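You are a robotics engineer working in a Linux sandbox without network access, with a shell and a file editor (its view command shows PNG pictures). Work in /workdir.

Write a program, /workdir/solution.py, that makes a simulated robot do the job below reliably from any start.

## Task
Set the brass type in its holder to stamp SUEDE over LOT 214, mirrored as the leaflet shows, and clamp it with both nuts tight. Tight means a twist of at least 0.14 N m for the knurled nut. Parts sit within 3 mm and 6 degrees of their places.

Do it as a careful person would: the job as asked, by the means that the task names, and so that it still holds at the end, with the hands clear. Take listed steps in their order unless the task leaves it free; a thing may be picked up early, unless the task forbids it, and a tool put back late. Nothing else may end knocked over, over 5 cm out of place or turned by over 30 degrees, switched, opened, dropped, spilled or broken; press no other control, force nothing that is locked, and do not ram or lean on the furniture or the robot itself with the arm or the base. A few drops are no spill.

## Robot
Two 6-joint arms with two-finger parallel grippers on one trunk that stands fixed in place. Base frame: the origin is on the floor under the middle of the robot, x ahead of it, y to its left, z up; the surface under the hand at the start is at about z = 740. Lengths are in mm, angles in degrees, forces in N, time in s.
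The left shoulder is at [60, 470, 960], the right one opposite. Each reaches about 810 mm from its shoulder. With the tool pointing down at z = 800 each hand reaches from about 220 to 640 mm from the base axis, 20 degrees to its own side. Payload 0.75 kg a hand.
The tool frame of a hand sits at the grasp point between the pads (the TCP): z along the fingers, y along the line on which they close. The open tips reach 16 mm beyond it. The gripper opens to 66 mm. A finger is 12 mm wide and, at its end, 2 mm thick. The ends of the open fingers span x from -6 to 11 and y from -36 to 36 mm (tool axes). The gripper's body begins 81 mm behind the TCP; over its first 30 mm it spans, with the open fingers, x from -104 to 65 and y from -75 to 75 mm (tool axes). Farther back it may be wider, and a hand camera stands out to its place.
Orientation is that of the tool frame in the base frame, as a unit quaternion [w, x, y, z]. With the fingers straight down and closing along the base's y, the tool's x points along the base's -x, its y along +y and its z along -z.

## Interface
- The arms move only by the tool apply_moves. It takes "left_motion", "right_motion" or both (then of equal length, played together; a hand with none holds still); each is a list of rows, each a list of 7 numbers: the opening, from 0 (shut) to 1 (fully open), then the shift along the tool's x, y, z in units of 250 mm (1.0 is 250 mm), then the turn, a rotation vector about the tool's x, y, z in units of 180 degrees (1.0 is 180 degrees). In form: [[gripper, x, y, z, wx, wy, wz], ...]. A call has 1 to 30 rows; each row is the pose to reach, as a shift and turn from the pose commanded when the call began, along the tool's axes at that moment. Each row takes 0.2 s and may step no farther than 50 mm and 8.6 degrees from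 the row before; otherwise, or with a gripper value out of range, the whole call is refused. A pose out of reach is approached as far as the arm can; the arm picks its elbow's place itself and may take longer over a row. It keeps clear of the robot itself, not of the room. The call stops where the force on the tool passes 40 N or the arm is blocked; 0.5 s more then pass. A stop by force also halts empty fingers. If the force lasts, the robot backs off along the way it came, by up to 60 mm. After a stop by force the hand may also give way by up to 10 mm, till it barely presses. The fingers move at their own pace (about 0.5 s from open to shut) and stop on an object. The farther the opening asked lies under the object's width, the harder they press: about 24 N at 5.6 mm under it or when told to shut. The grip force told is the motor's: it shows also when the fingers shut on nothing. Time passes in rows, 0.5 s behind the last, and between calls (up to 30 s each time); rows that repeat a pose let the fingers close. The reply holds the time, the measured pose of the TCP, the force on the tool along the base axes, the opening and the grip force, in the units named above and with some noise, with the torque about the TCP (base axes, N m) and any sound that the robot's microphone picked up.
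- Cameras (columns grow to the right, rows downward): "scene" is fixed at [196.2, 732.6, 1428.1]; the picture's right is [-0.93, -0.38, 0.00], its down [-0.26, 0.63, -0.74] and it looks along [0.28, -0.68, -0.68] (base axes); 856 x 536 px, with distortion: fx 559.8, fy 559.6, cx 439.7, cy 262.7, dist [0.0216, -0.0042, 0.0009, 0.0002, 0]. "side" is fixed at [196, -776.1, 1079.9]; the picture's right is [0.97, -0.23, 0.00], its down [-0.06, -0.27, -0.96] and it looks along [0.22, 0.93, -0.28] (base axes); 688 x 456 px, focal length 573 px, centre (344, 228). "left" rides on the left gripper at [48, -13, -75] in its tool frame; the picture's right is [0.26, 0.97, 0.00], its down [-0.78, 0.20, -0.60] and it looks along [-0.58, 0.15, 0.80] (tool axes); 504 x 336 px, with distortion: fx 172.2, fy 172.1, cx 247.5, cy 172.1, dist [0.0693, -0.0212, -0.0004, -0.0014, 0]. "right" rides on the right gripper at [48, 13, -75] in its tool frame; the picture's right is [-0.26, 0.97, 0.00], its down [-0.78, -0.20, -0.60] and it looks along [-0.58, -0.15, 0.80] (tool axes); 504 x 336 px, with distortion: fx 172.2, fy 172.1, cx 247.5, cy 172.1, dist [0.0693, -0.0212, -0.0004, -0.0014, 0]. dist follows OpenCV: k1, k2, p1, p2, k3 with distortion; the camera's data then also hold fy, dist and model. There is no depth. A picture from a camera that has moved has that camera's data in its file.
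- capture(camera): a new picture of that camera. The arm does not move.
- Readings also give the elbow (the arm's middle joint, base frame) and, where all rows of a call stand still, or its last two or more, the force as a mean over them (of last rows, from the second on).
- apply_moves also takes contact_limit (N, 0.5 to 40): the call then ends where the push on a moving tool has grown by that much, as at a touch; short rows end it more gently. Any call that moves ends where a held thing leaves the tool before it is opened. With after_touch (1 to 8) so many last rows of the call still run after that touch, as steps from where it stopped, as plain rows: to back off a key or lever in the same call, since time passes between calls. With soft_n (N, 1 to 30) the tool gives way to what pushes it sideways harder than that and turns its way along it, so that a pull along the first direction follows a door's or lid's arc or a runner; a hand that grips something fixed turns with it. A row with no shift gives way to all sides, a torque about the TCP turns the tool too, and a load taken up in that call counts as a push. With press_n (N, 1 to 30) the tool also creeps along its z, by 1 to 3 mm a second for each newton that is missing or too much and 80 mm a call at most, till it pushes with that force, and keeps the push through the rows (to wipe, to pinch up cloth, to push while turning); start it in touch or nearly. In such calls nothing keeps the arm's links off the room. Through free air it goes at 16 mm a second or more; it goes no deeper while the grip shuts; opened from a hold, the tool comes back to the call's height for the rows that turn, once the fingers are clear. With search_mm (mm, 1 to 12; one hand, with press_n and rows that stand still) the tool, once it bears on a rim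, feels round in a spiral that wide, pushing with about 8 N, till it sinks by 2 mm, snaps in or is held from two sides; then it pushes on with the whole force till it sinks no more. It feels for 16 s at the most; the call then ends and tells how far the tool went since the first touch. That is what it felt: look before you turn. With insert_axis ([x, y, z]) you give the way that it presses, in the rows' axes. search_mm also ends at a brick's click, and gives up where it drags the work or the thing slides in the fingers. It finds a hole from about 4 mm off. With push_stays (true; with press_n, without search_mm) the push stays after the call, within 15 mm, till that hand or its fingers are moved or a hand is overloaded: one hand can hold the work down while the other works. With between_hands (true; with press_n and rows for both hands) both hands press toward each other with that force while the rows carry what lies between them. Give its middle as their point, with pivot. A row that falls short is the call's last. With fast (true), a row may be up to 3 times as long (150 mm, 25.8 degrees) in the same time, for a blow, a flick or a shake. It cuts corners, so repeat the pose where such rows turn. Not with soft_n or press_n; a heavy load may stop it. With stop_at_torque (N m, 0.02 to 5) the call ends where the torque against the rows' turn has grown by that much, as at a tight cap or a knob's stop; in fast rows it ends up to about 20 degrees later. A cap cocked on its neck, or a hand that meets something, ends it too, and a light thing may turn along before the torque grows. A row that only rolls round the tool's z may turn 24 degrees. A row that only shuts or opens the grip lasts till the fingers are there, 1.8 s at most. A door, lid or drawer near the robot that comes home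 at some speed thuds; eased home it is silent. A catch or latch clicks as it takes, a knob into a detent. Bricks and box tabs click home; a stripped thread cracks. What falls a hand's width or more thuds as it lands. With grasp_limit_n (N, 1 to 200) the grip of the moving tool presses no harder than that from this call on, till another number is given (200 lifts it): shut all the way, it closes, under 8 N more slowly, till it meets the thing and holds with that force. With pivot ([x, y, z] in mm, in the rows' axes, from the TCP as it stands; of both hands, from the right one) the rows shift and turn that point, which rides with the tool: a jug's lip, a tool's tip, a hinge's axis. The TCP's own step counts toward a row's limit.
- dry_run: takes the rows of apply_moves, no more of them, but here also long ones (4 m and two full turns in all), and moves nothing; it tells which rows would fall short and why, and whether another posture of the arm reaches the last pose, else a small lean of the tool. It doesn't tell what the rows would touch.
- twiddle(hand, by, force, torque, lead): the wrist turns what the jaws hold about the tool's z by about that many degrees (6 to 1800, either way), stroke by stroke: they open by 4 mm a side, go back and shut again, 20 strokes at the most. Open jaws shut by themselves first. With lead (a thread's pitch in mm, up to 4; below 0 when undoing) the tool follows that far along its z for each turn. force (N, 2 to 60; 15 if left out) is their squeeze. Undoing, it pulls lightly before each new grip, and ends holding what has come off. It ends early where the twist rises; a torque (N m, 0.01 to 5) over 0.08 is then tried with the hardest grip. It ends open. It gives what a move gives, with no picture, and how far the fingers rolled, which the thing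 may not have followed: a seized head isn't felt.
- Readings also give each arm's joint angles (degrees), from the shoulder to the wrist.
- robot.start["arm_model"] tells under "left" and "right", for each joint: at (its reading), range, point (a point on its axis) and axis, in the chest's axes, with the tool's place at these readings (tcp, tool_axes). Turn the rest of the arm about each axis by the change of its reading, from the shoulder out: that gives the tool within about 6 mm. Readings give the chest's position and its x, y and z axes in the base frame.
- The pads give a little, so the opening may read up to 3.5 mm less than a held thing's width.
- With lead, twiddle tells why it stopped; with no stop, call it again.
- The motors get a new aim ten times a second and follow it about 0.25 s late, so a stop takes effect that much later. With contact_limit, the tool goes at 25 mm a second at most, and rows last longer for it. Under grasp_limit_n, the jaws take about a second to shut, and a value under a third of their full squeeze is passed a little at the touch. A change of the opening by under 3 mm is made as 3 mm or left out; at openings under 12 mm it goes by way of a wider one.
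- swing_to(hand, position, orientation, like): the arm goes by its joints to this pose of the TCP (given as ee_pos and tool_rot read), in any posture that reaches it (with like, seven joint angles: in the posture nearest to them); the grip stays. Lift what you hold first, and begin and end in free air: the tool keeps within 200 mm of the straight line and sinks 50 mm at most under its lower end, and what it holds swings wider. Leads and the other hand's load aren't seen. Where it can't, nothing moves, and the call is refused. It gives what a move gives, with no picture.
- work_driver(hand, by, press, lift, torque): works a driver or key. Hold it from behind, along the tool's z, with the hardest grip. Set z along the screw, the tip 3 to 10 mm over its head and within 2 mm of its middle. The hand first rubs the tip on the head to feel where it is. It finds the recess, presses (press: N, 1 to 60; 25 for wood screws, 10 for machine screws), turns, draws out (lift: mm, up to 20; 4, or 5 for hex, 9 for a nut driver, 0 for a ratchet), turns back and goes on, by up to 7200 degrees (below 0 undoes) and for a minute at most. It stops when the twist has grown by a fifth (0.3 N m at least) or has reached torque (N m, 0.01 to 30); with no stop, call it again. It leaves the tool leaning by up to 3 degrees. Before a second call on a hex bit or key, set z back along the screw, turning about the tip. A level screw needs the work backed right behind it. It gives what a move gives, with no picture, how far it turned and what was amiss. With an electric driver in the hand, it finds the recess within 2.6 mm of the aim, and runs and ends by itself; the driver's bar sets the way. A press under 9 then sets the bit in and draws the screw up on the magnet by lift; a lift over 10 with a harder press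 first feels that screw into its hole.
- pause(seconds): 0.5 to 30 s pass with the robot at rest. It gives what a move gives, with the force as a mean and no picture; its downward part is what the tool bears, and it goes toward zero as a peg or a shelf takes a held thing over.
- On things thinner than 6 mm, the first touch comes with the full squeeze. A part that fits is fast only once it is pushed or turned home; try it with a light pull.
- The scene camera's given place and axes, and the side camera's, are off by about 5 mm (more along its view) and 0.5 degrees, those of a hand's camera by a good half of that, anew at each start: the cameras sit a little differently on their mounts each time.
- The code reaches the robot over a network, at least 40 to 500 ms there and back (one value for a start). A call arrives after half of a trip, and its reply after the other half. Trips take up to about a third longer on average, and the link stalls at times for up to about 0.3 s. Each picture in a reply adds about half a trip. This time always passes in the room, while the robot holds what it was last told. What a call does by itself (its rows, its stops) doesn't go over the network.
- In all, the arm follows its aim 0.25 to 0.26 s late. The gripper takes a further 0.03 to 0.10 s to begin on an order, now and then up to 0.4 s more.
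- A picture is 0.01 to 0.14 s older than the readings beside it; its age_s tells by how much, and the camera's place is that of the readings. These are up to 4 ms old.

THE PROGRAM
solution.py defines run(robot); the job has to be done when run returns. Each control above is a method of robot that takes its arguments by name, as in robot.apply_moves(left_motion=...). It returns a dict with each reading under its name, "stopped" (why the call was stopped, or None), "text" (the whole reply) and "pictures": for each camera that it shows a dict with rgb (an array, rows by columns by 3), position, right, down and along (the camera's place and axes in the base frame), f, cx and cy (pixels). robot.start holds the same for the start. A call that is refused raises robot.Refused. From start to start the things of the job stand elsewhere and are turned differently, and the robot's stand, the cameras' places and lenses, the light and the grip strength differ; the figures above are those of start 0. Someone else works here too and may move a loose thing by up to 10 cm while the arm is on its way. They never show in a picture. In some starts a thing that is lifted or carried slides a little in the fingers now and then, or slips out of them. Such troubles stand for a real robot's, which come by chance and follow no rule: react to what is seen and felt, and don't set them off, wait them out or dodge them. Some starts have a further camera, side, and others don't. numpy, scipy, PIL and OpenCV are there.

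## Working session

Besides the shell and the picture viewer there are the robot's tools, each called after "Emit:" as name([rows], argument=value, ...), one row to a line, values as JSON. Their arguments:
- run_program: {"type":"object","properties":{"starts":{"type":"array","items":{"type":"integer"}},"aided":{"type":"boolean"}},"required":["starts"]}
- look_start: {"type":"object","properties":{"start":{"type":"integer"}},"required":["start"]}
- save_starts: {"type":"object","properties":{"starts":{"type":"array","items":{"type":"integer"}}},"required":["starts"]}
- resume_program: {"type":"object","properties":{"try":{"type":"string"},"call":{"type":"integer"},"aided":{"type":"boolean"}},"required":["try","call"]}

Start 0 reads:
time_s: 0.0
left_ee_pos: [372.9, 189.2, 1019.9]
left_tool_rot: [-0.005, 0.0, 1.0, 0.005]
left_wrist_force: [-0.4, -0.2, 0.3]
left_moment: [-0.08, -0.03, -0.01]
left_finger_gap: 65.9
left_grip_force: 0.2
left_joint angles: [41.9, 12.7, 0.0, 81.1, 0.0, 87.0, 41.8]
left_elbow: [151.8, 386.9, 1239.9]
right_ee_pos: [378.8, -176.9, 977.7]
right_tool_rot: [-0.003, 0.0, 1.0, -0.004]
right_wrist_force: [0.5, 0.4, 0.3]
right_moment: [-0.05, 0.02, 0.01]
right_finger_gap: 65.9
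right_grip_force: 0.1
right_joint angles: [42.6, 16.0, 0.0, 84.4, 0.0, 80.2, 42.5]
right_elbow: [163.0, -375.0, 1231.9]
chest position: [0.1, -0.0, 960.0]
chest axes: [[1.0, 0.0, 0.0], [0.0, 1.0, 0.0], [0.0, 0.0, 1.0]]
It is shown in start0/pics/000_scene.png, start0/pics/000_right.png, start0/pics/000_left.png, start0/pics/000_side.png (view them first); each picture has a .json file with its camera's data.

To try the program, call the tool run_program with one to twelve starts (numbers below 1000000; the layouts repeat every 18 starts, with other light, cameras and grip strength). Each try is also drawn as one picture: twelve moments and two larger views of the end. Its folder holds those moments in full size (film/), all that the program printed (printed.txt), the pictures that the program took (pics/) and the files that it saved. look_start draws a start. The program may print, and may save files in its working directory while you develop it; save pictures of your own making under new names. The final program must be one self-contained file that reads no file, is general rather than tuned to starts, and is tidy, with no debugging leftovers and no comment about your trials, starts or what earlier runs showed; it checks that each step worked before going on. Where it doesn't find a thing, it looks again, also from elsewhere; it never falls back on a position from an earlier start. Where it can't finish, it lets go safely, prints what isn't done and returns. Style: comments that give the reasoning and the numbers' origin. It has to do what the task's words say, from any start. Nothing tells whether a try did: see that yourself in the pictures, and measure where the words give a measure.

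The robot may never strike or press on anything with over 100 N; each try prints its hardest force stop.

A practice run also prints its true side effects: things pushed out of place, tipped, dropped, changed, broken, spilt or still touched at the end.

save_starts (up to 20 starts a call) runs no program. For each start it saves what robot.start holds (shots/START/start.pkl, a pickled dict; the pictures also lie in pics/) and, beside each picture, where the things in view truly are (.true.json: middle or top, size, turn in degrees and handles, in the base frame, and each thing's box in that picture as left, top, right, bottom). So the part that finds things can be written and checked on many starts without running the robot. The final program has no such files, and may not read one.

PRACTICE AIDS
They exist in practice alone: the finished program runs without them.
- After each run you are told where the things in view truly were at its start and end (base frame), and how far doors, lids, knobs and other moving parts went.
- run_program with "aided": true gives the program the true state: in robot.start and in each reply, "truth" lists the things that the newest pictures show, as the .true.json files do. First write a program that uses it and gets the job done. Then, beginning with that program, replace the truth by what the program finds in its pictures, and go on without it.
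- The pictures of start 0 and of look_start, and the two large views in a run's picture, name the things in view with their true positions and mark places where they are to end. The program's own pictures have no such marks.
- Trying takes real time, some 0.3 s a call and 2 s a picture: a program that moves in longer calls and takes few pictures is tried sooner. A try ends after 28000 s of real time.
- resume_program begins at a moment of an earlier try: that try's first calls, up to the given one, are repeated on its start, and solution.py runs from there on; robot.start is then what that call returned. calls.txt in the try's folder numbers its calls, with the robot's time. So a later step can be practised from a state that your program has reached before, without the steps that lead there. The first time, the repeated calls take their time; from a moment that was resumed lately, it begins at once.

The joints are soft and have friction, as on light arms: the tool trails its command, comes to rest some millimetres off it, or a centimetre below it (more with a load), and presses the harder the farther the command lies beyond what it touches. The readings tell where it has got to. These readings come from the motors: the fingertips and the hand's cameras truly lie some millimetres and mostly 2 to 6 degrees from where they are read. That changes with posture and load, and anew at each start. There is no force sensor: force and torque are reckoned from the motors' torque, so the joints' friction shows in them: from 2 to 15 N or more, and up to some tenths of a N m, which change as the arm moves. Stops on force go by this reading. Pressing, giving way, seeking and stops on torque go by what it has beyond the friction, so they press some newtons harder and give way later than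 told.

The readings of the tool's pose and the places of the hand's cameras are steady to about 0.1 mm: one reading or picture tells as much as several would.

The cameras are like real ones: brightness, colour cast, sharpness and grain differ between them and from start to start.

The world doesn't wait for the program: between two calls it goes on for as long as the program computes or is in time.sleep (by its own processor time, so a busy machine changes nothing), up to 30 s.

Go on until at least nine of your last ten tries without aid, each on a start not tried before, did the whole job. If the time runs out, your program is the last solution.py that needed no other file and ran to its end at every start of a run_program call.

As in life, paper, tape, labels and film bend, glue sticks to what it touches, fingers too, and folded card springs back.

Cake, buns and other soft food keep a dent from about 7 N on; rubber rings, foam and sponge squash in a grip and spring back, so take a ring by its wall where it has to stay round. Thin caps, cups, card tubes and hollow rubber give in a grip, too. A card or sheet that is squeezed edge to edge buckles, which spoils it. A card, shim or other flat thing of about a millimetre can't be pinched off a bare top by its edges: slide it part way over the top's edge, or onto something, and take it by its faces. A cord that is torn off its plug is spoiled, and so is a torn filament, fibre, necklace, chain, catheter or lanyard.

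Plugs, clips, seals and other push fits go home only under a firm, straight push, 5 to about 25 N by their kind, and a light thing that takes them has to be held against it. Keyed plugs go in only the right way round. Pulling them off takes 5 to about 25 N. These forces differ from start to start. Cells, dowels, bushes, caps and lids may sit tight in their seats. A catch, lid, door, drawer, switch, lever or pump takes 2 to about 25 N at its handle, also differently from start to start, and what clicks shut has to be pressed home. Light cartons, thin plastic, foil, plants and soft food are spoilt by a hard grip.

```bash
cd /workdir; ls -laR . | head -60; cat start0/pics/*.json
```

```text
.:
total 16
drwxr-xr-x  4 agent agent 4096 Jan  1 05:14 .
drwxr-xr-x 22 root  root  4096 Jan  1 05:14 ..
drwxr-xr-x  2 agent agent 4096 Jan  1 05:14 pics
drwxr-xr-x  3 agent agent 4096 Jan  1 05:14 start0

./pics:
total 8
drwxr-xr-x 2 agent agent 4096 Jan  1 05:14 .
drwxr-xr-x 4 agent agent 4096 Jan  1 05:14 ..

./start0:
total 12
drwxr-xr-x 3 agent agent 4096 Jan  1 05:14 .
drwxr-xr-x 4 agent agent 4096 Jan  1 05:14 ..
drwxr-xr-x 2 agent agent 4096 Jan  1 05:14 pics

./start0/pics:
total 1668
drwxr-xr-x 2 agent agent   4096 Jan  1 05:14 .
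drwxr-xr-x 3 agent agent   4096 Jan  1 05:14 ..
-rw-r--r-- 1 agent agent    276 Jan  1  1970 000_left.json
-rw-r--r-- 1 agent agent 302528 Jan  1  1970 000_left.png
-rw-r--r-- 1 agent agent    279 Jan  1  1970 000_right.json
-rw-r--r-- 1 agent agent 233453 Jan  1  1970 000_right.png
-rw-r--r-- 1 agent agent    273 Jan  1  1970 000_scene.json
-rw-r--r-- 1 agent agent 672703 Jan  1  1970 000_scene.png
-rw-r--r-- 1 agent agent    196 Jan  1  1970 000_side.json
-rw-r--r-- 1 agent agent 469866 Jan  1  1970 000_side.png
{"position": [325.3, 176.1, 1094.7], "right": [-0.2553, 0.9668, 0.0126], "down": [0.7815, 0.1987, 0.5914], "along": [0.5693, 0.1609, -0.8063], "f": 172.2, "cx": 247.5, "cy": 172.1, "fy": 172.1, "dist": [0.0693, -0.0212, -0.0004, -0.0014, 0], "model": "radial", "age_s": 0.034}{"position": [331.8, -163.3, 1052.1], "right": [0.2555, 0.9668, -0.0095], "down": [0.7801, -0.2003, 0.5927], "along": [0.5711, -0.1589, -0.8054], "f": 172.2, "cx": 247.5, "cy": 172.1, "fy": 172.1, "dist": [0.0693, -0.0212, -0.0004, -0.0014, 0], "model": "radial", "age_s": 0.033}{"position": [196.2, 732.6, 1428.1], "right": [-0.926, -0.3776, 0.0], "down": [-0.2557, 0.627, -0.7359], "along": [0.2779, -0.6814, -0.6771], "f": 559.8, "cx": 439.7, "cy": 262.7, "fy": 559.6, "dist": [0.0216, -0.0042, 0.0009, 0.0002, 0], "model": "radial", "age_s": 0.041}{"position": [196.0, -776.1, 1079.9], "right": [0.9731, -0.2303, 0.0], "down": [-0.0643, -0.2717, -0.9602], "along": [0.2212, 0.9344, -0.2792], "f": 573.1, "cx": 344.0, "cy": 228.0, "age_s": 0.04}
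```

View /workdir/start0/pics/000_scene.png

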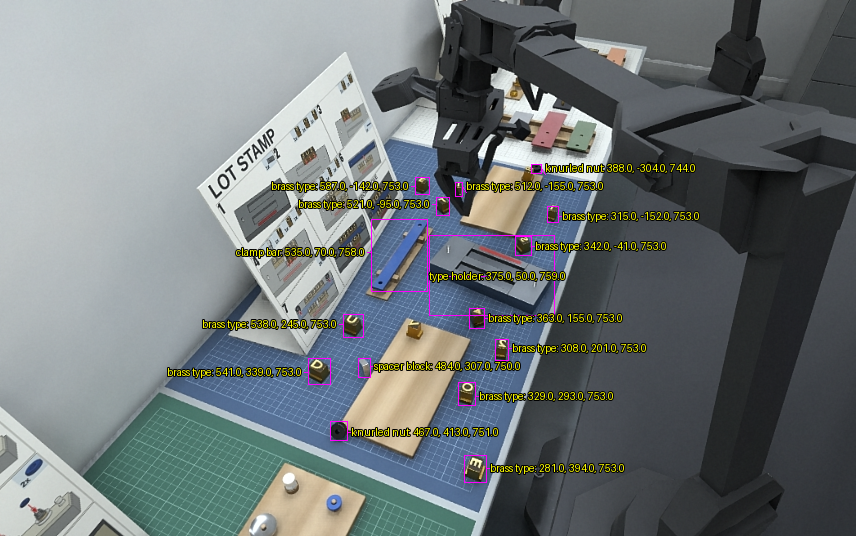

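View /workdir/start0/pics/000_right.png

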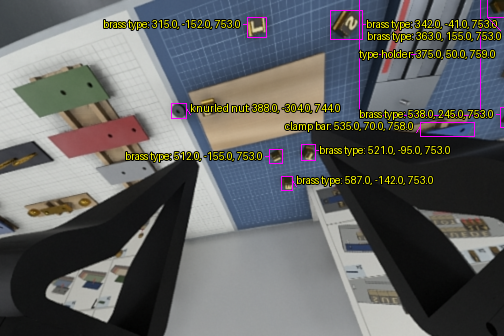

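View /workdir/start0/pics/000_left.png

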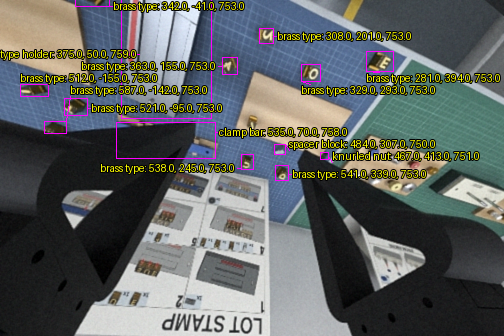

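View /workdir/start0/pics/000_side.png

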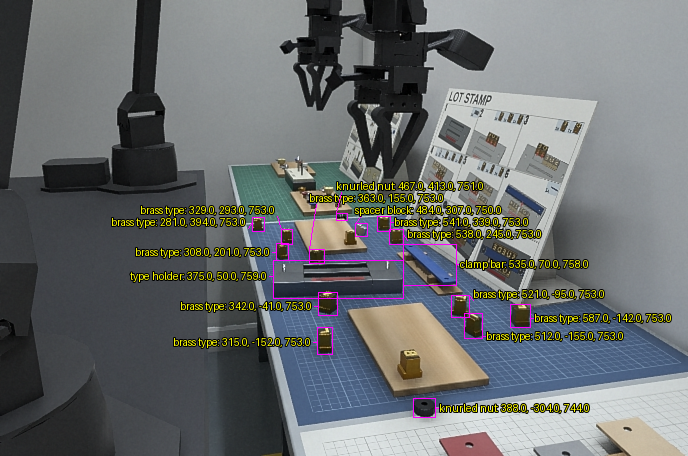

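Emit:
save_starts(starts=[0,1,2,3,4,5,6,7,8,9,10,11,12,13,14,15,16,17])

```text
shots/0: start.pkl, pics/000_scene.true.json, pics/000_right.true.json, pics/000_left.true.json, pics/000_side.true.json
shots/1: start.pkl, pics/000_scene.true.json, pics/000_right.true.json, pics/000_left.true.json, pics/000_side.true.json
shots/2: start.pkl, pics/000_scene.true.json, pics/000_right.true.json, pics/000_left.true.json, pics/000_side.true.json
shots/3: start.pkl, pics/000_scene.true.json, pics/000_right.true.json, pics/000_left.true.json, pics/000_side.true.json
shots/4: start.pkl, pics/000_scene.true.json, pics/000_right.true.json, pics/000_left.true.json, pics/000_side.true.json
shots/5: start.pkl, pics/000_scene.true.json, pics/000_right.true.json, pics/000_left.true.json, pics/000_side.true.json
shots/6: start.pkl, pics/000_scene.true.json, pics/000_right.true.json, pics/000_left.true.json, pics/000_side.true.json
shots/7: start.pkl, pics/000_scene.true.json, pics/000_right.true.json, pics/000_left.true.json, pics/000_side.true.json
shots/8: start.pkl, pics/000_scene.true.json, pics/000_right.true.json, pics/000_left.true.json, pics/000_side.true.json
shots/9: start.pkl, pics/000_scene.true.json, pics/000_right.true.json, pics/000_left.true.json, pics/000_side.true.json
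shots/10: start.pkl, pics/000_scene.true.json, pics/000_right.true.json, pics/000_left.true.json, pics/000_side.true.json
shots/11: start.pkl, pics/000_scene.true.json, pics/000_right.true.json, pics/000_left.true.json, pics/000_side.true.json
shots/12: start.pkl, pics/000_scene.true.json, pics/000_right.true.json, pics/000_left.true.json, pics/000_side.true.json
shots/13: start.pkl, pics/000_scene.true.json, pics/000_right.true.json, pics/000_left.true.json, pics/000_side.true.json
shots/14: start.pkl, pics/000_scene.true.json, pics/000_right.true.json, pics/000_left.true.json, pics/000_side.true.json
shots/15: start.pkl, pics/000_scene.true.json, pics/000_right.true.json, pics/000_left.true.json, pics/000_side.true.json
shots/16: start.pkl, pics/000_scene.true.json, pics/000_right.true.json, pics/000_left.true.json, pics/000_side.true.json
shots/17: start.pkl, pics/000_scene.true.json, pics/000_right.true.json, pics/000_left.true.json, pics/000_side.true.json
```

```bash
cd /workdir; ls -R shots | head -40; nproc; free -g; python3 -c "import cv2, scipy, numpy, sys; print(cv2.__version__, scipy.__version__, numpy.__version__, sys.version)"; pip list 2>/dev/null
```

```text
shots:
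0
1
10
11
12
13
14
15
16
17
2
3
4
5
6
7
8
9

shots/0:
pics
start.pkl

shots/0/pics:
000_left.json
000_left.png
000_left.true.json
000_right.json
000_right.png
000_right.true.json
000_scene.json
000_scene.png
000_scene.true.json
000_side.json
000_side.png
000_side.true.json

shots/1:
pics
2
               total        used        free      shared  buff/cache   available
Mem:               3           0           3           0           0           3
Swap:              0           0           0
4.12.0 1.16.1 2.3.5 3.13.15 (main, Aug  5 2026, 12:25:43) [GCC 15.3.0]
```

View /workdir/shots/0/pics/000_scene.png

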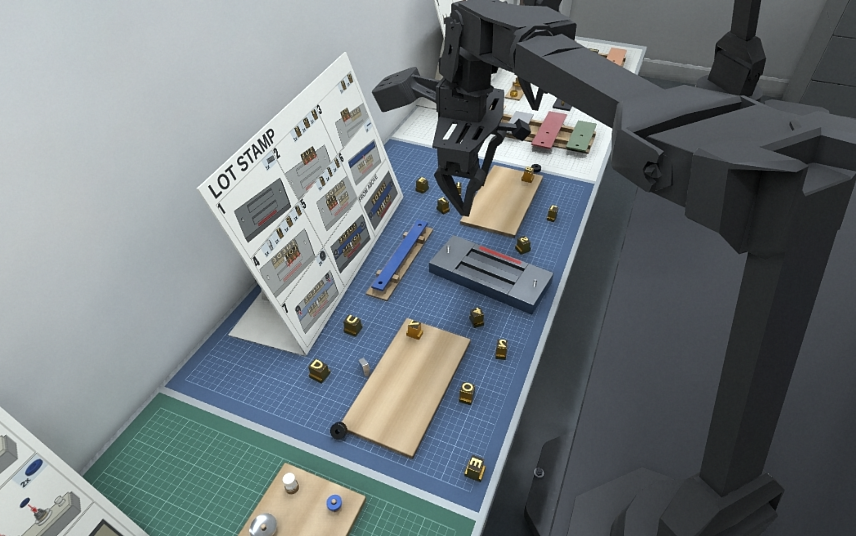

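```bash
cd /workdir; cat > survey.py <<'E'
import json,pickle,glob
for s in range(18):
    th={}
    for c in ['scene','side','left','right']:
        try: d=json.load(open(f'shots/{s}/pics/000_{c}.true.json'))
        except Exception as e: continue
        for t in d['things']:
            th[(t['name'],tuple(t['centre']))]=t
    st=pickle.load(open(f'shots/{s}/start.pkl','rb'))
    print('== start',s,list(st['pictures']),{c:(p['rgb'].shape[:2],p['f']) for c,p in st['pictures'].items()}, st['pictures']['scene']['position'], st['left_ee_pos'],st['right_ee_pos'],st['chest position'])
    print('  '+'; '.join(f"{t['name'].split()[-1]}{t['size'][0]:.0f} {t['centre'][0]:.0f},{t['centre'][1]:.0f},{t['centre'][2]:.0f} y{t['yaw']:.0f}"+(f" T{t['tilt']}" if t['tilt'] else '') for t in sorted(th.values(),key=lambda t:(t['name'],t['size'][0]))))
E
python3 survey.py; python3 -c "
import importlib.metadata as m
print([(d.name,d.version) for d in m.distributions()])"
```

```text
== start 0 ['scene', 'right', 'left', 'side'] {'scene': ((536, 856), 559.8), 'right': ((336, 504), 172.2), 'left': ((336, 504), 172.2), 'side': ((456, 688), 573.1)} [ 196.2  732.6 1428.1] [372.9, 189.2, 1019.9] [378.8, -176.9, 977.7] [0.1, -0.0, 960.0]
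  type12 512,-155,753 y16; type15 315,-152,753 y-3; type15 308,201,753 y-166; type16 521,-95,753 y-120; type17 363,155,753 y41; type18 329,293,753 y4; type19 587,-142,753 y-11; type19 281,394,753 y-89; type20 342,-41,753 y138; type22 538,245,753 y177; type22 541,339,753 y-7; bar190 535,70,758 y-90; nut22 467,413,751 y-118 T50; nut22 388,-304,744 y95; block9 484,307,750 y-131 T104; holder196 375,50,759 y-8
== start 1 ['scene', 'right', 'left', 'side'] {'scene': ((536, 856), 624.7), 'right': ((336, 504), 172.2), 'left': ((336, 504), 172.2), 'side': ((456, 688), 581.4)} [ 644.4 -408.4 1460.6] [431.8, 340.8, 1002.4] [351.9, -33.0, 955.9] [0.0, 0.1, 959.9]
  type12 568,-32,753 y-7; type15 418,-17,763 y76; type15 417,539,748 y150 T90; type16 549,19,748 y2 T90; type17 553,307,753 y-31; type18 662,388,753 y-100; type19 375,-48,753 y168; type19 467,-14,763 y96; type20 568,-106,753 y-123; type22 350,294,753 y-82; type22 445,261,753 y60; bar190 576,160,758 y-84; nut22 367,413,744 y-78; nut22 351,-139,744 y171; block9 581,354,750 y-103; holder196 413,146,759 y159
== start 2 ['scene', 'right', 'left', 'side'] {'scene': ((536, 856), 724.1), 'right': ((336, 504), 172.2), 'left': ((336, 504), 172.2), 'side': ((456, 688), 571.6)} [ 604.5  897.6 1782.8] [324.4, 143.0, 1003.0] [374.4, -185.8, 986.7] [-0.1, -0.2, 960.0]
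  type12 352,-293,753 y-128; type15 323,-154,753 y-93; type15 308,378,753 y-71; type16 374,-101,753 y-100; type17 545,-105,763 y113; type18 549,416,753 y-75; type19 573,-206,750 y-70 T99; type19 332,-24,753 y-29; type20 317,94,753 y88; type22 326,284,753 y-43; type22 551,295,753 y-49; bar190 534,104,758 y-83; nut22 293,147,744 y-79; nut22 313,36,744 y11; block9 632,249,750 y-25; holder196 416,55,759 y-87
== start 3 ['scene', 'right', 'left', 'side'] {'scene': ((536, 856), 545.5), 'right': ((336, 504), 172.2), 'left': ((336, 504), 172.2), 'side': ((456, 688), 626.4)} [ 665.2  489.4 1588.7] [338.9, 103.3, 997.4] [360.5, -211.5, 1042.9] [-0.1, -0.0, 959.9]
  type12 373,-136,753 y-99; type15 346,-218,753 y-136; type15 365,-52,753 y-79; type16 391,51,753 y-100; type17 404,123,753 y-90; type18 362,210,753 y-173; type19 335,-152,753 y3; type19 673,280,753 y-70; type20 538,-233,763 y113; type22 349,345,753 y-76; type22 695,227,753 y-82; bar190 599,59,758 y-98; nut22 455,320,754 y-2; nut22 362,-269,744 y53; block9 581,303,750 y161; holder196 487,6,759 y-83
== start 4 ['scene', 'right', 'left', 'side'] {'scene': ((536, 856), 722.5), 'right': ((336, 504), 172.2), 'left': ((336, 504), 172.2), 'side': ((456, 688), 626.4)} [  27.8  922.5 1392.8] [433.3, 277.8, 1002.4] [287.7, -38.3, 1049.9] [0.1, -0.1, 960.1]
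  type12 478,253,753 y52; type15 326,156,753 y22; type15 436,530,753 y-72; type16 598,-115,753 y-171; type17 301,-110,753 y136; type18 291,314,753 y85; type19 527,4,753 y-16; type19 290,101,753 y56; type20 602,-190,753 y-39; type22 336,226,753 y-170; type22 557,503,753 y151; bar190 533,173,758 y-89; nut22 307,440,744 y-79; nut22 545,-48,744 y-25; block9 418,302,760 y172; holder196 407,170,759 y-90
== start 5 ['scene', 'right', 'left', 'side'] {'scene': ((536, 856), 724.1), 'right': ((336, 504), 172.2), 'left': ((336, 504), 172.2), 'side': ((456, 688), 626.4)} [ 658.1 -930.3 1713.4] [388.5, 153.7, 956.0] [351.3, -227.4, 1065.5] [0.1, -0.1, 960.0]
  type12 605,-229,753 y36; type15 442,-176,763 y153; type15 361,321,753 y-54; type16 363,71,753 y-174; type17 417,-35,753 y153; type18 452,196,763 y-104; type19 487,-373,750 y158 T99; type19 335,186,753 y106; type20 356,-193,753 y36; type22 382,117,753 y-136; type22 646,319,753 y124; bar190 591,34,758 y-84; nut22 603,242,744 y145; nut22 580,-165,744 y101; block9 439,357,760 y-102; holder196 490,15,759 y-89
== start 6 ['scene', 'right', 'left', 'side'] {'scene': ((536, 856), 724.1), 'right': ((336, 504), 172.2), 'left': ((336, 504), 172.2), 'side': ((456, 688), 561.9)} [ 556.  -731.4 1857.2] [370.7, 194.4, 1018.3] [328.4, -133.3, 990.3] [0.2, -0.1, 960.1]
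  type12 568,-176,753 y-49; type15 538,70,753 y-154; type15 624,268,753 y122; type16 618,-189,753 y23; type17 346,-253,753 y-66; type18 348,221,753 y113; type19 337,18,753 y2; type19 351,124,753 y61; type20 387,-168,750 y172 T90; type22 576,215,753 y-82; type22 355,282,753 y-43; bar190 604,57,758 y-94; nut22 452,211,750 y-166 T90; nut22 598,-121,744 y124; block9 629,410,750 y-42; holder196 456,72,759 y-93
== start 7 ['scene', 'right', 'left', 'side'] {'scene': ((536, 856), 724.1), 'right': ((336, 504), 172.2), 'left': ((336, 504), 172.2), 'side': ((456, 688), 626.4)} [ 521.6 -630.8 1888.8] [405.5, 325.6, 1016.6] [343.5, -85.0, 996.2] [-0.0, -0.0, 960.0]
  type12 467,63,753 y-77; type15 557,-18,753 y-129; type15 524,281,753 y43; type16 492,113,753 y168; type17 330,-167,753 y-152; type18 564,331,753 y-107; type19 439,108,753 y5; type19 515,412,753 y93; type20 460,-117,763 y144; type22 578,447,753 y154; type22 329,399,753 y31; bar190 552,151,758 y-90; nut22 631,488,744 y89; nut22 509,-153,744 y176; block9 474,408,760 y-143; holder196 400,200,759 y-1
== start 8 ['scene', 'right', 'left', 'side'] {'scene': ((536, 856), 624.0), 'right': ((336, 504), 172.2), 'left': ((336, 504), 172.2), 'side': ((456, 688), 569.3)} [ 512.5  727.2 1562.6] [340.9, 96.2, 1012.9] [328.7, -131.5, 1037.8] [-0.0, 0.1, 960.0]
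  type12 471,-43,753 y126; type15 379,-230,763 y109; type15 306,209,753 y140; type16 385,-75,763 y-135; type17 466,-122,753 y93; type18 444,430,753 y-161; type19 295,164,753 y12; type19 306,319,753 y-174; type20 616,-196,753 y2; type22 317,451,753 y171; type22 546,303,753 y44; bar190 541,89,758 y-95; nut22 351,124,744 y165; nut22 560,-224,744 y68; block9 357,227,744 y143 T90; holder196 390,48,759 y1
== start 9 ['scene', 'right', 'left', 'side'] {'scene': ((536, 856), 624.6), 'right': ((336, 504), 172.2), 'left': ((336, 504), 172.2), 'side': ((456, 688), 626.4)} [ 535.7  697.6 1491.3] [259.3, 129.1, 1085.5] [334.1, -117.0, 989.8] [0.0, 0.0, 959.9]
  type12 291,-218,753 y176; type15 403,-135,763 y126; type15 284,405,753 y-85; type16 551,-149,753 y-150; type17 612,-180,753 y111; type18 554,205,753 y-174; type19 489,81,753 y109; type19 333,234,753 y-116; type20 336,-232,753 y-13; type22 496,358,753 y56; type22 286,295,753 y-76; bar190 555,62,758 y-97; nut22 332,297,744 y-20; nut22 318,-103,744 y46; block9 556,325,750 y149; holder196 369,76,759 y-99
== start 10 ['scene', 'right', 'left', 'side'] {'scene': ((536, 856), 575.8), 'right': ((336, 504), 172.2), 'left': ((336, 504), 172.2), 'side': ((456, 688), 626.4)} [ 676.1 -445.8 1512.5] [372.0, 191.4, 1022.4] [280.0, -74.6, 1074.9] [-0.0, 0.1, 960.2]
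  type12 617,-41,753 y-77; type15 572,-89,753 y65; type15 379,332,753 y-5; type16 481,-188,763 y148; type17 459,-2,748 y101 T90; type18 566,256,753 y-82; type19 502,55,753 y83; type19 408,37,753 y0; type20 618,-171,753 y45; type22 350,424,753 y108; type22 577,331,753 y-161; bar190 593,123,758 y-100; nut22 624,403,744 y143; nut22 359,-5,744 y-1; block9 394,84,750 y-41; holder196 437,184,759 y-174
== start 11 ['scene', 'right', 'left', 'side'] {'scene': ((536, 856), 612.6), 'right': ((336, 504), 172.2), 'left': ((336, 504), 172.2), 'side': ((456, 688), 524.0)} [ 105.2  729.1 1451.5] [260.8, 127.1, 1083.2] [342.5, -88.4, 1008.0] [0.1, 0.1, 960.0]
  type12 332,-52,753 y7; type15 543,-42,753 y107; type15 633,345,753 y38; type16 401,-45,763 y-79; type17 497,217,753 y-119; type18 602,400,753 y11; type19 504,-167,753 y-91; type19 446,343,763 y113; type20 413,182,753 y6; type22 577,283,753 y-160; type22 550,452,751 y-45 T90; bar190 576,137,758 y-83; nut22 368,462,744 y-52; nut22 586,-107,744 y148; block9 382,232,750 y172; holder196 419,88,759 y-173
== start 12 ['scene', 'right', 'left', 'side'] {'scene': ((536, 856), 724.1), 'right': ((336, 504), 172.2), 'left': ((336, 504), 172.2), 'side': ((456, 688), 626.4)} [  73.6  809.  1346.5] [365.9, 201.5, 996.3] [328.7, -131.2, 1001.2] [0.2, 0.1, 960.1]
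  type12 547,-71,746 y-64 T90; type15 338,-191,753 y-35; type15 388,231,753 y24; type16 357,-46,753 y103; type17 372,114,753 y-107; type18 595,287,753 y126; type19 617,-50,753 y33; type19 636,417,753 y53; type20 570,-53,753 y106; type22 401,173,753 y-55; type22 625,367,753 y16; bar190 569,121,758 y-84; nut22 450,359,754 y-66; nut22 574,-109,744 y144; block9 396,35,750 y-100; holder196 478,115,759 y-91
== start 13 ['scene', 'right', 'left', 'side'] {'scene': ((536, 856), 530.6), 'right': ((336, 504), 172.2), 'left': ((336, 504), 172.2), 'side': ((456, 688), 626.4)} [ 211.9  705.2 1587.3] [324.0, 142.9, 1063.7] [332.3, -122.4, 1020.7] [0.0, 0.0, 960.1]
  type12 322,-112,753 y-122; type15 541,-108,753 y-167; type15 308,154,753 y-144; type16 522,11,753 y4; type17 536,-42,753 y-155; type18 554,315,753 y-153; type19 578,-172,753 y-32; type19 552,405,753 y-11; type20 371,-57,763 y-47; type22 523,454,753 y19; type22 505,326,753 y-111; bar190 545,147,758 y-84; nut22 432,488,744 y148; nut22 489,-235,744 y-76; block9 336,312,750 y8; holder196 422,130,759 y-77
== start 14 ['scene', 'right', 'left', 'side'] {'scene': ((536, 856), 671.9), 'right': ((336, 504), 172.2), 'left': ((336, 504), 172.2), 'side': ((456, 688), 626.4)} [ 538.   529.7 1533. ] [288.4, 28.1, 1053.3] [329.4, -257.9, 1046.3] [-0.2, 0.2, 960.0]
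  type12 632,-244,753 y-154; type15 293,-254,753 y36; type15 429,199,763 y97; type16 513,-249,753 y-175; type17 306,-55,753 y-47; type18 308,294,753 y-110; type19 489,30,753 y-175; type19 489,100,753 y53; type20 292,-188,753 y-152; type22 297,238,753 y-111; type22 523,167,753 y-25; bar190 535,-30,758 y-90; nut22 510,227,744 y137; nut22 296,-360,744 y129; block9 282,53,750 y-127; holder196 409,-38,759 y-91
== start 15 ['scene', 'right', 'left', 'side'] {'scene': ((536, 856), 546.8), 'right': ((336, 504), 172.2), 'left': ((336, 504), 172.2), 'side': ((456, 688), 626.4)} [ 258.   808.4 1489.1] [320.3, 151.4, 1063.3] [272.7, -96.9, 1065.9] [0.1, 0.0, 960.0]
  type12 514,-143,763 y-61; type15 376,-152,753 y-45; type15 604,314,753 y-119; type16 389,10,753 y92; type17 567,-74,753 y152; type18 360,311,753 y-177; type19 526,128,753 y152; type19 550,539,753 y152; type20 383,106,753 y147; type22 368,199,753 y24; type22 398,530,763 y-79; bar190 588,121,758 y-83; nut22 473,304,744 y143; nut22 514,-81,754 y15; block9 524,67,750 y-162; holder196 457,170,759 y-90
== start 16 ['scene', 'right', 'left', 'side'] {'scene': ((536, 856), 601.3), 'right': ((336, 504), 172.2), 'left': ((336, 504), 172.2), 'side': ((456, 688), 605.2)} [ 603.4 -585.6 1489.8] [350.9, 42.6, 975.5] [352.3, -225.4, 1032.2] [0.1, 0.0, 960.0]
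  type12 365,-91,753 y38; type15 442,-157,763 y-52; type15 472,268,763 y-171; type16 539,-297,753 y-39; type17 498,-253,748 y73 T90; type18 341,74,753 y114; type19 586,-286,753 y-131; type19 278,81,753 y-165; type20 378,-261,763 y-97; type22 514,140,753 y-126; type22 443,216,763 y-143; bar190 536,-51,758 y-94; nut22 308,171,744 y-116; nut22 521,-207,744 y-130; block9 524,182,750 y96; holder196 445,-16,759 y-88
== start 17 ['scene', 'right', 'left', 'side'] {'scene': ((536, 856), 530.0), 'right': ((336, 504), 172.2), 'left': ((336, 504), 172.2), 'side': ((456, 688), 423.2)} [ 307.8  645.3 1555.9] [336.1, 111.6, 1006.4] [322.1, -146.9, 1019.8] [0.1, -0.3, 959.9]
  type12 485,-56,753 y88; type15 581,-44,753 y170; type15 579,94,753 y-14; type16 416,-73,753 y-92; type17 594,-283,763 y156; type18 388,58,753 y156; type19 444,-150,753 y-114; type19 530,373,763 y89; type20 421,-212,753 y-98; type22 623,258,756 y-142 T33; type22 422,343,753 y55; bar190 657,73,758 y-93; nut22 712,344,744 y-157; nut22 402,-154,744 y98; block9 567,433,760 y-104; holder196 501,83,759 y92
[('opencv-python-headless', '4.12.0.88'), ('PyOpenGL', '3.1.10'), ('scipy', '1.16.1'), ('pillow', '12.3.0'), ('fsspec', '2024.12.0'), ('numpy', '2.3.5'), ('absl-py', '2.2.2'), ('glfw', '2.10.0'), ('mujoco', '3.10.0'), ('etils', '1.12.0'), ('typing_extensions', '4.15.0'), ('importlib_resources', '6.4.4'), ('zipp', '3.21.0')]
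```

```bash
cd /workdir; mkdir -p v; python3 -c "
import cv2,numpy as np
for k in range(3):
    ims=[cv2.resize(cv2.imread(f'shots/{s}/pics/000_scene.png'),(856,536)) for s in range(k*6,k*6+6)]
    cv2.imwrite(f'v/sc{k}.png',np.vstack([np.hstack(ims[i:i+2]) for i in (0,2,4)]))
"
```

```text
(no output)
```

View /workdir/v/sc0.png

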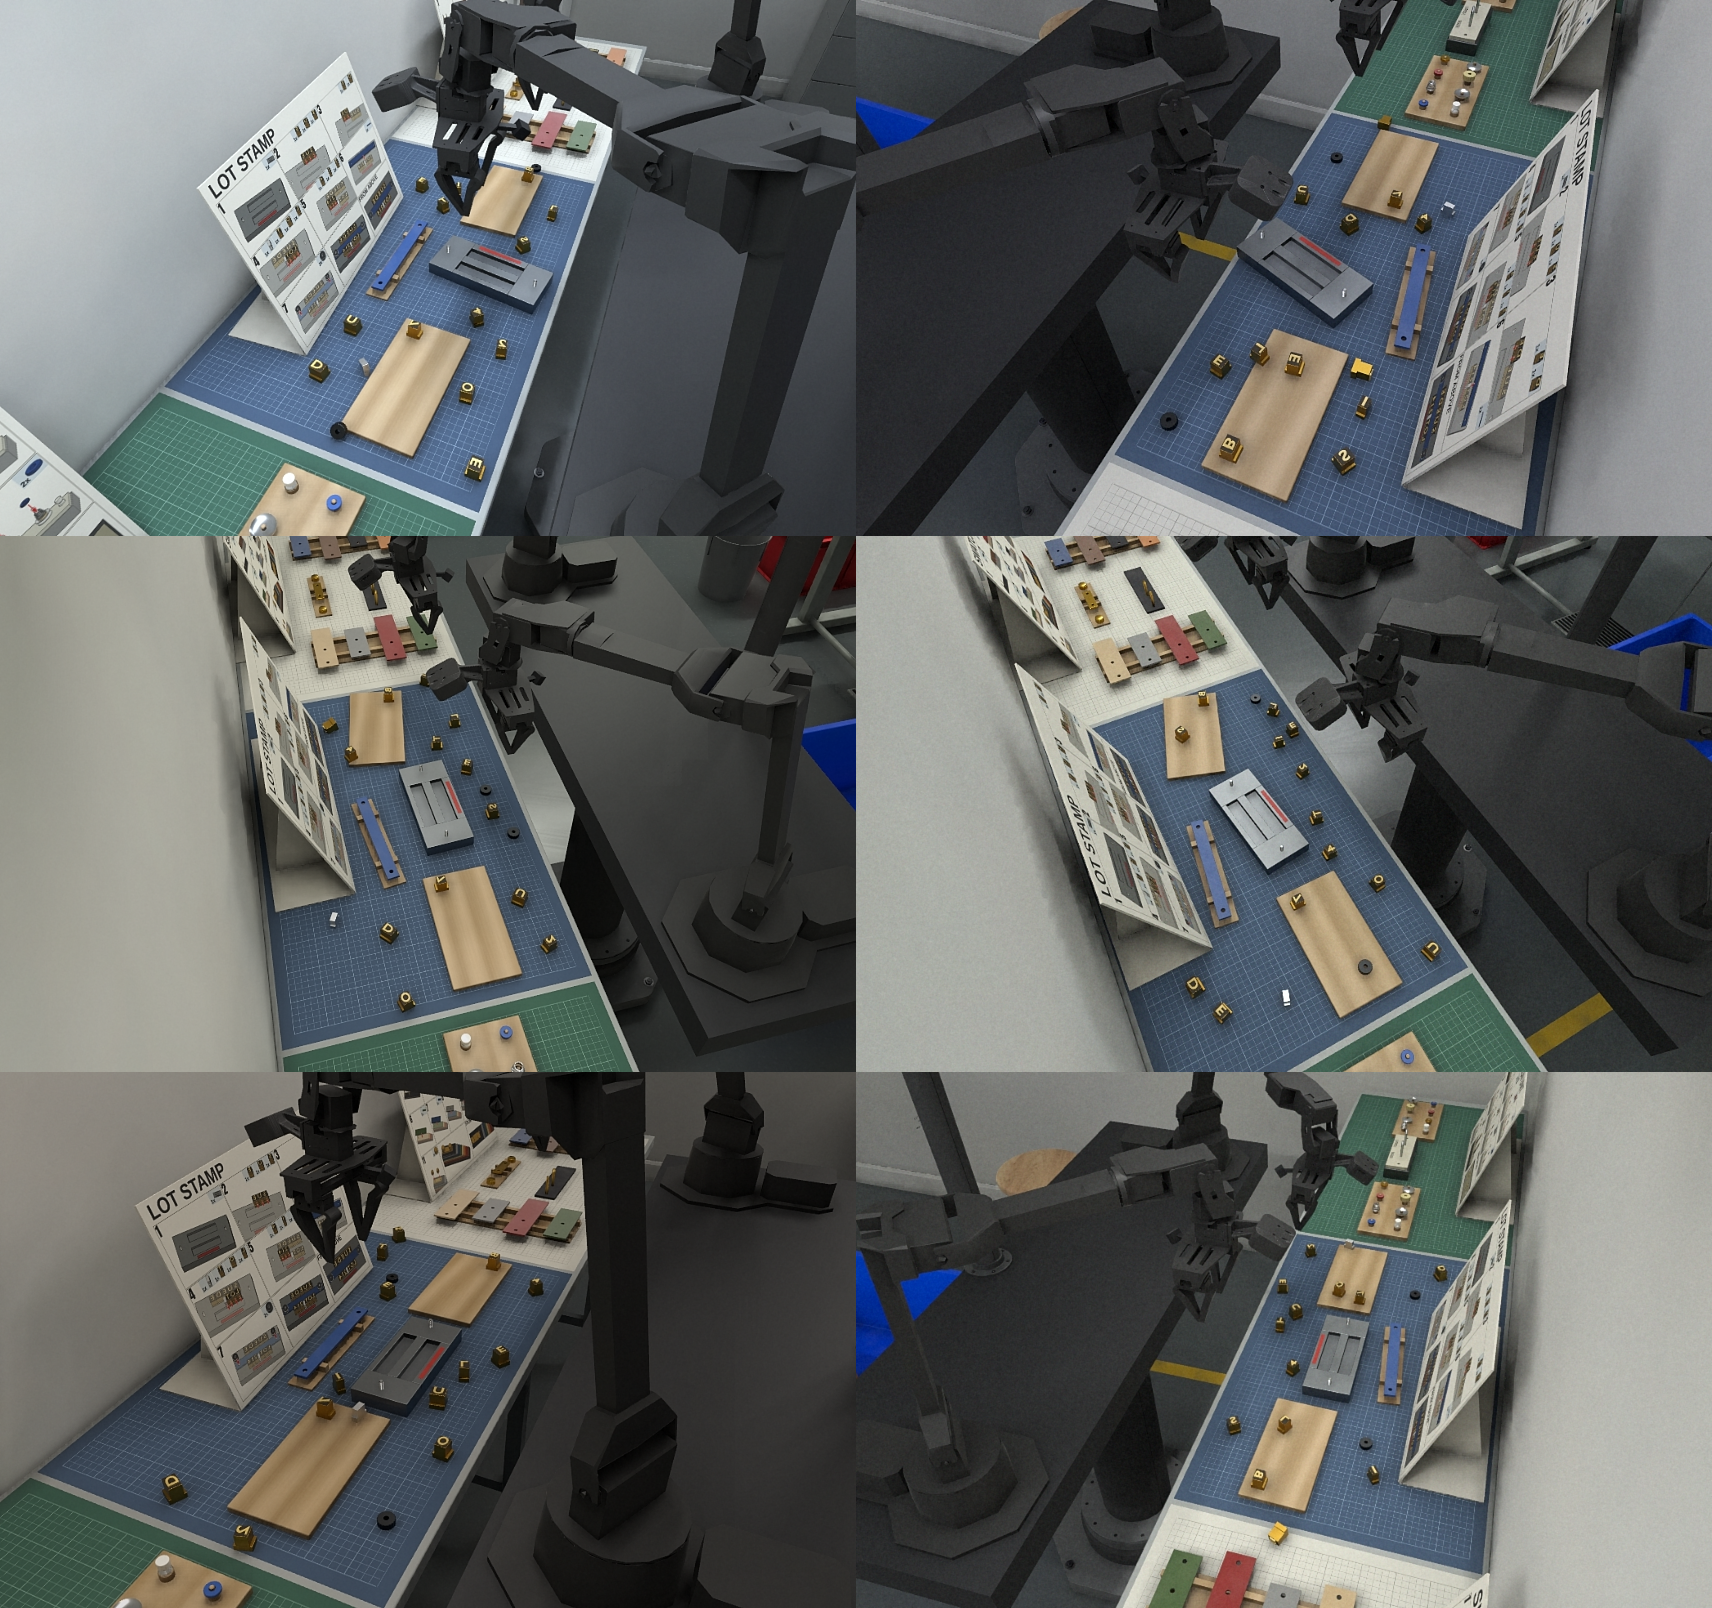

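```bash
cd /workdir; cat > rect.py <<'E'
import cv2,numpy as np
im=cv2.imread('shots/0/pics/000_scene.png')
src=np.float32([[197,188],[345,52],[403,197],[306,353]])
H=cv2.getPerspectiveTransform(src,np.float32([[0,0],[1400,0],[1400,1000],[0,1000]]))
cv2.imwrite('v/leaf.png',cv2.warpPerspective(im,H,(1400,1000),flags=cv2.INTER_CUBIC))
E
python3 rect.py; for g in egl osmesa glfw; do MUJOCO_GL=$g timeout 20 python3 -c "
import mujoco
m=mujoco.MjModel.from_xml_string('<mujoco><worldbody><geom size=\"1\"/></worldbody></mujoco>')
r=mujoco.Renderer(m); print('ok')" 2>&1 | tail -1; done
```

```text
AttributeError: 'NoneType' object has no attribute 'eglQueryString'
AttributeError: 'NoneType' object has no attribute 'glGetError'
mujoco.FatalError: an OpenGL platform library has not been loaded into this process, this most likely means that a valid OpenGL context has not been created before mjr_makeContext was called
```

View /workdir/v/leaf.png

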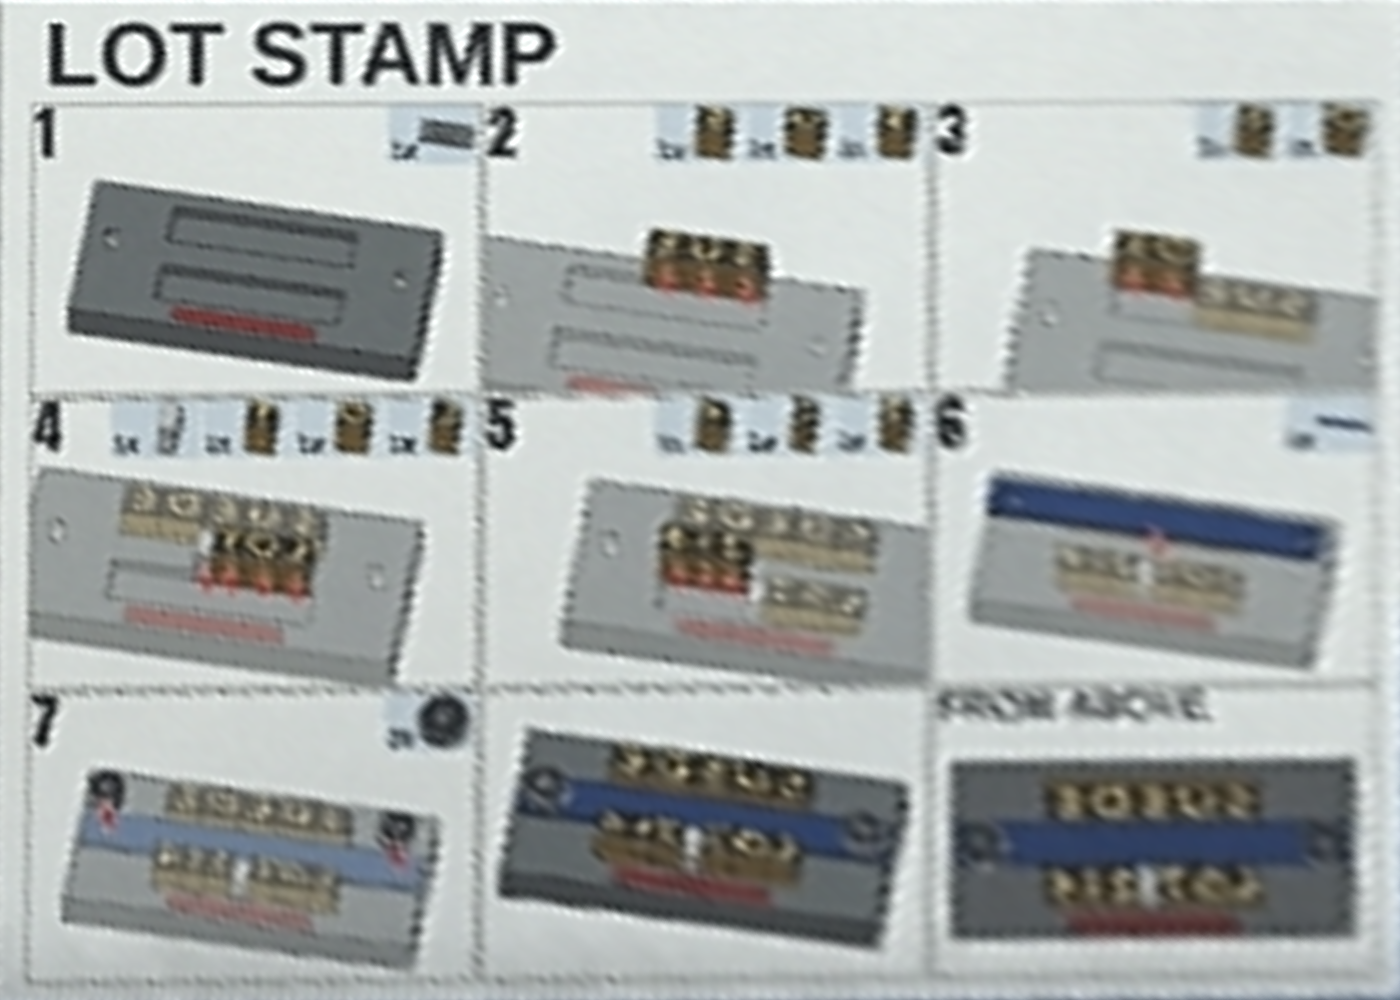

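Emit:
look_start(start=3)

```text
time_s: 0.0
left_ee_pos: [338.9, 103.3, 997.4]
left_tool_rot: [-0.003, 0.0, 1.0, 0.005]
left_wrist_force: [-0.4, -0.2, -0.1]
left_moment: [0.04, 0.01, 0.01]
left_finger_gap: 66.1
left_grip_force: 0.0
left_joint angles: [52.8, 21.2, 0.0, 72.8, 0.0, 86.8, 52.7]
left_elbow: [158.8, 339.1, 1217.9]
right_ee_pos: [360.5, -211.5, 1042.9]
right_tool_rot: [-0.004, -0.003, 1.0, -0.004]
right_wrist_force: [0.2, 0.0, -0.6]
right_moment: [0.02, -0.02, -0.01]
right_finger_gap: 66.1
right_grip_force: 0.2
right_joint angles: [40.6, 7.6, 0.0, 83.7, 0.1, 89.4, 40.3]
right_elbow: [135.0, -405.8, 1250.1]
chest position: [-0.1, -0.0, 959.9]
chest axes: [[1.0, 0.0004, 0.0], [-0.0004, 1.0, 0.0], [0.0, 0.0, 1.0]]
pictures: runs/002_start3/pics/000_scene.png, runs/002_start3/pics/000_right.png, runs/002_start3/pics/000_left.png, runs/002_start3/pics/000_side.png
```

View /workdir/runs/002_start3/pics/000_scene.png

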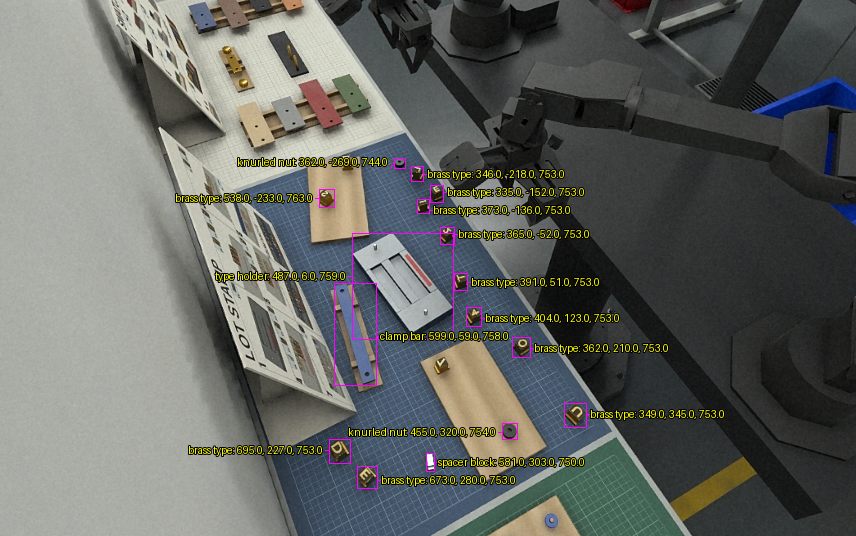

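```bash
cd /workdir; ls -R runs | head -30; cat shots/3/pics/000_left.true.json | head -c 600; python3 -c "
import cv2,numpy as np
ims=[]
for s,(x,y) in [(1,(380,220)),(1,(340,320))]:
    im=cv2.imread(f'shots/{s}/pics/000_scene.png'); ims.append(cv2.resize(im[y:y+140,x:x+220],None,fx=6,fy=6,interpolation=cv2.INTER_CUBIC))
cv2.imwrite('v/a.png',np.vstack(ims))
"
```

```text
runs:
002_start3

runs/002_start3:
pics

runs/002_start3/pics:
000_left.json
000_left.png
000_right.json
000_right.png
000_scene.json
000_scene.png
000_side.json
000_side.png
{"time_s": 0.0, "things": [{"name": "type holder", "centre": [487.0, 6.0, 759.0], "size": [196.0, 86.0, 38.0], "yaw": -83.0, "tilt": 0, "foot_top_z": [740.0, 778.0], "box": [174, 129, 237, 175]}, {"name": "brass type", "centre": [538.0, -233.0, 763.0], "size": [20.0, 22.0, 26.0], "yaw": 113.0, "tilt": 0, "foot_top_z": [750.0, 776.0]}, {"name": "brass type", "centre": [349.0, 345.0, 753.0], "size": [22.0, 22.0, 26.0], "yaw": -76.0, "tilt": 0, "foot_top_z": [740.0, 766.0], "box": [365, 115, 388, 129]}, {"name": "brass type", "centre": [335.0, -152.0, 753.0], "size": [19.0, 22.0, 26.0], "yaw": 3.
```

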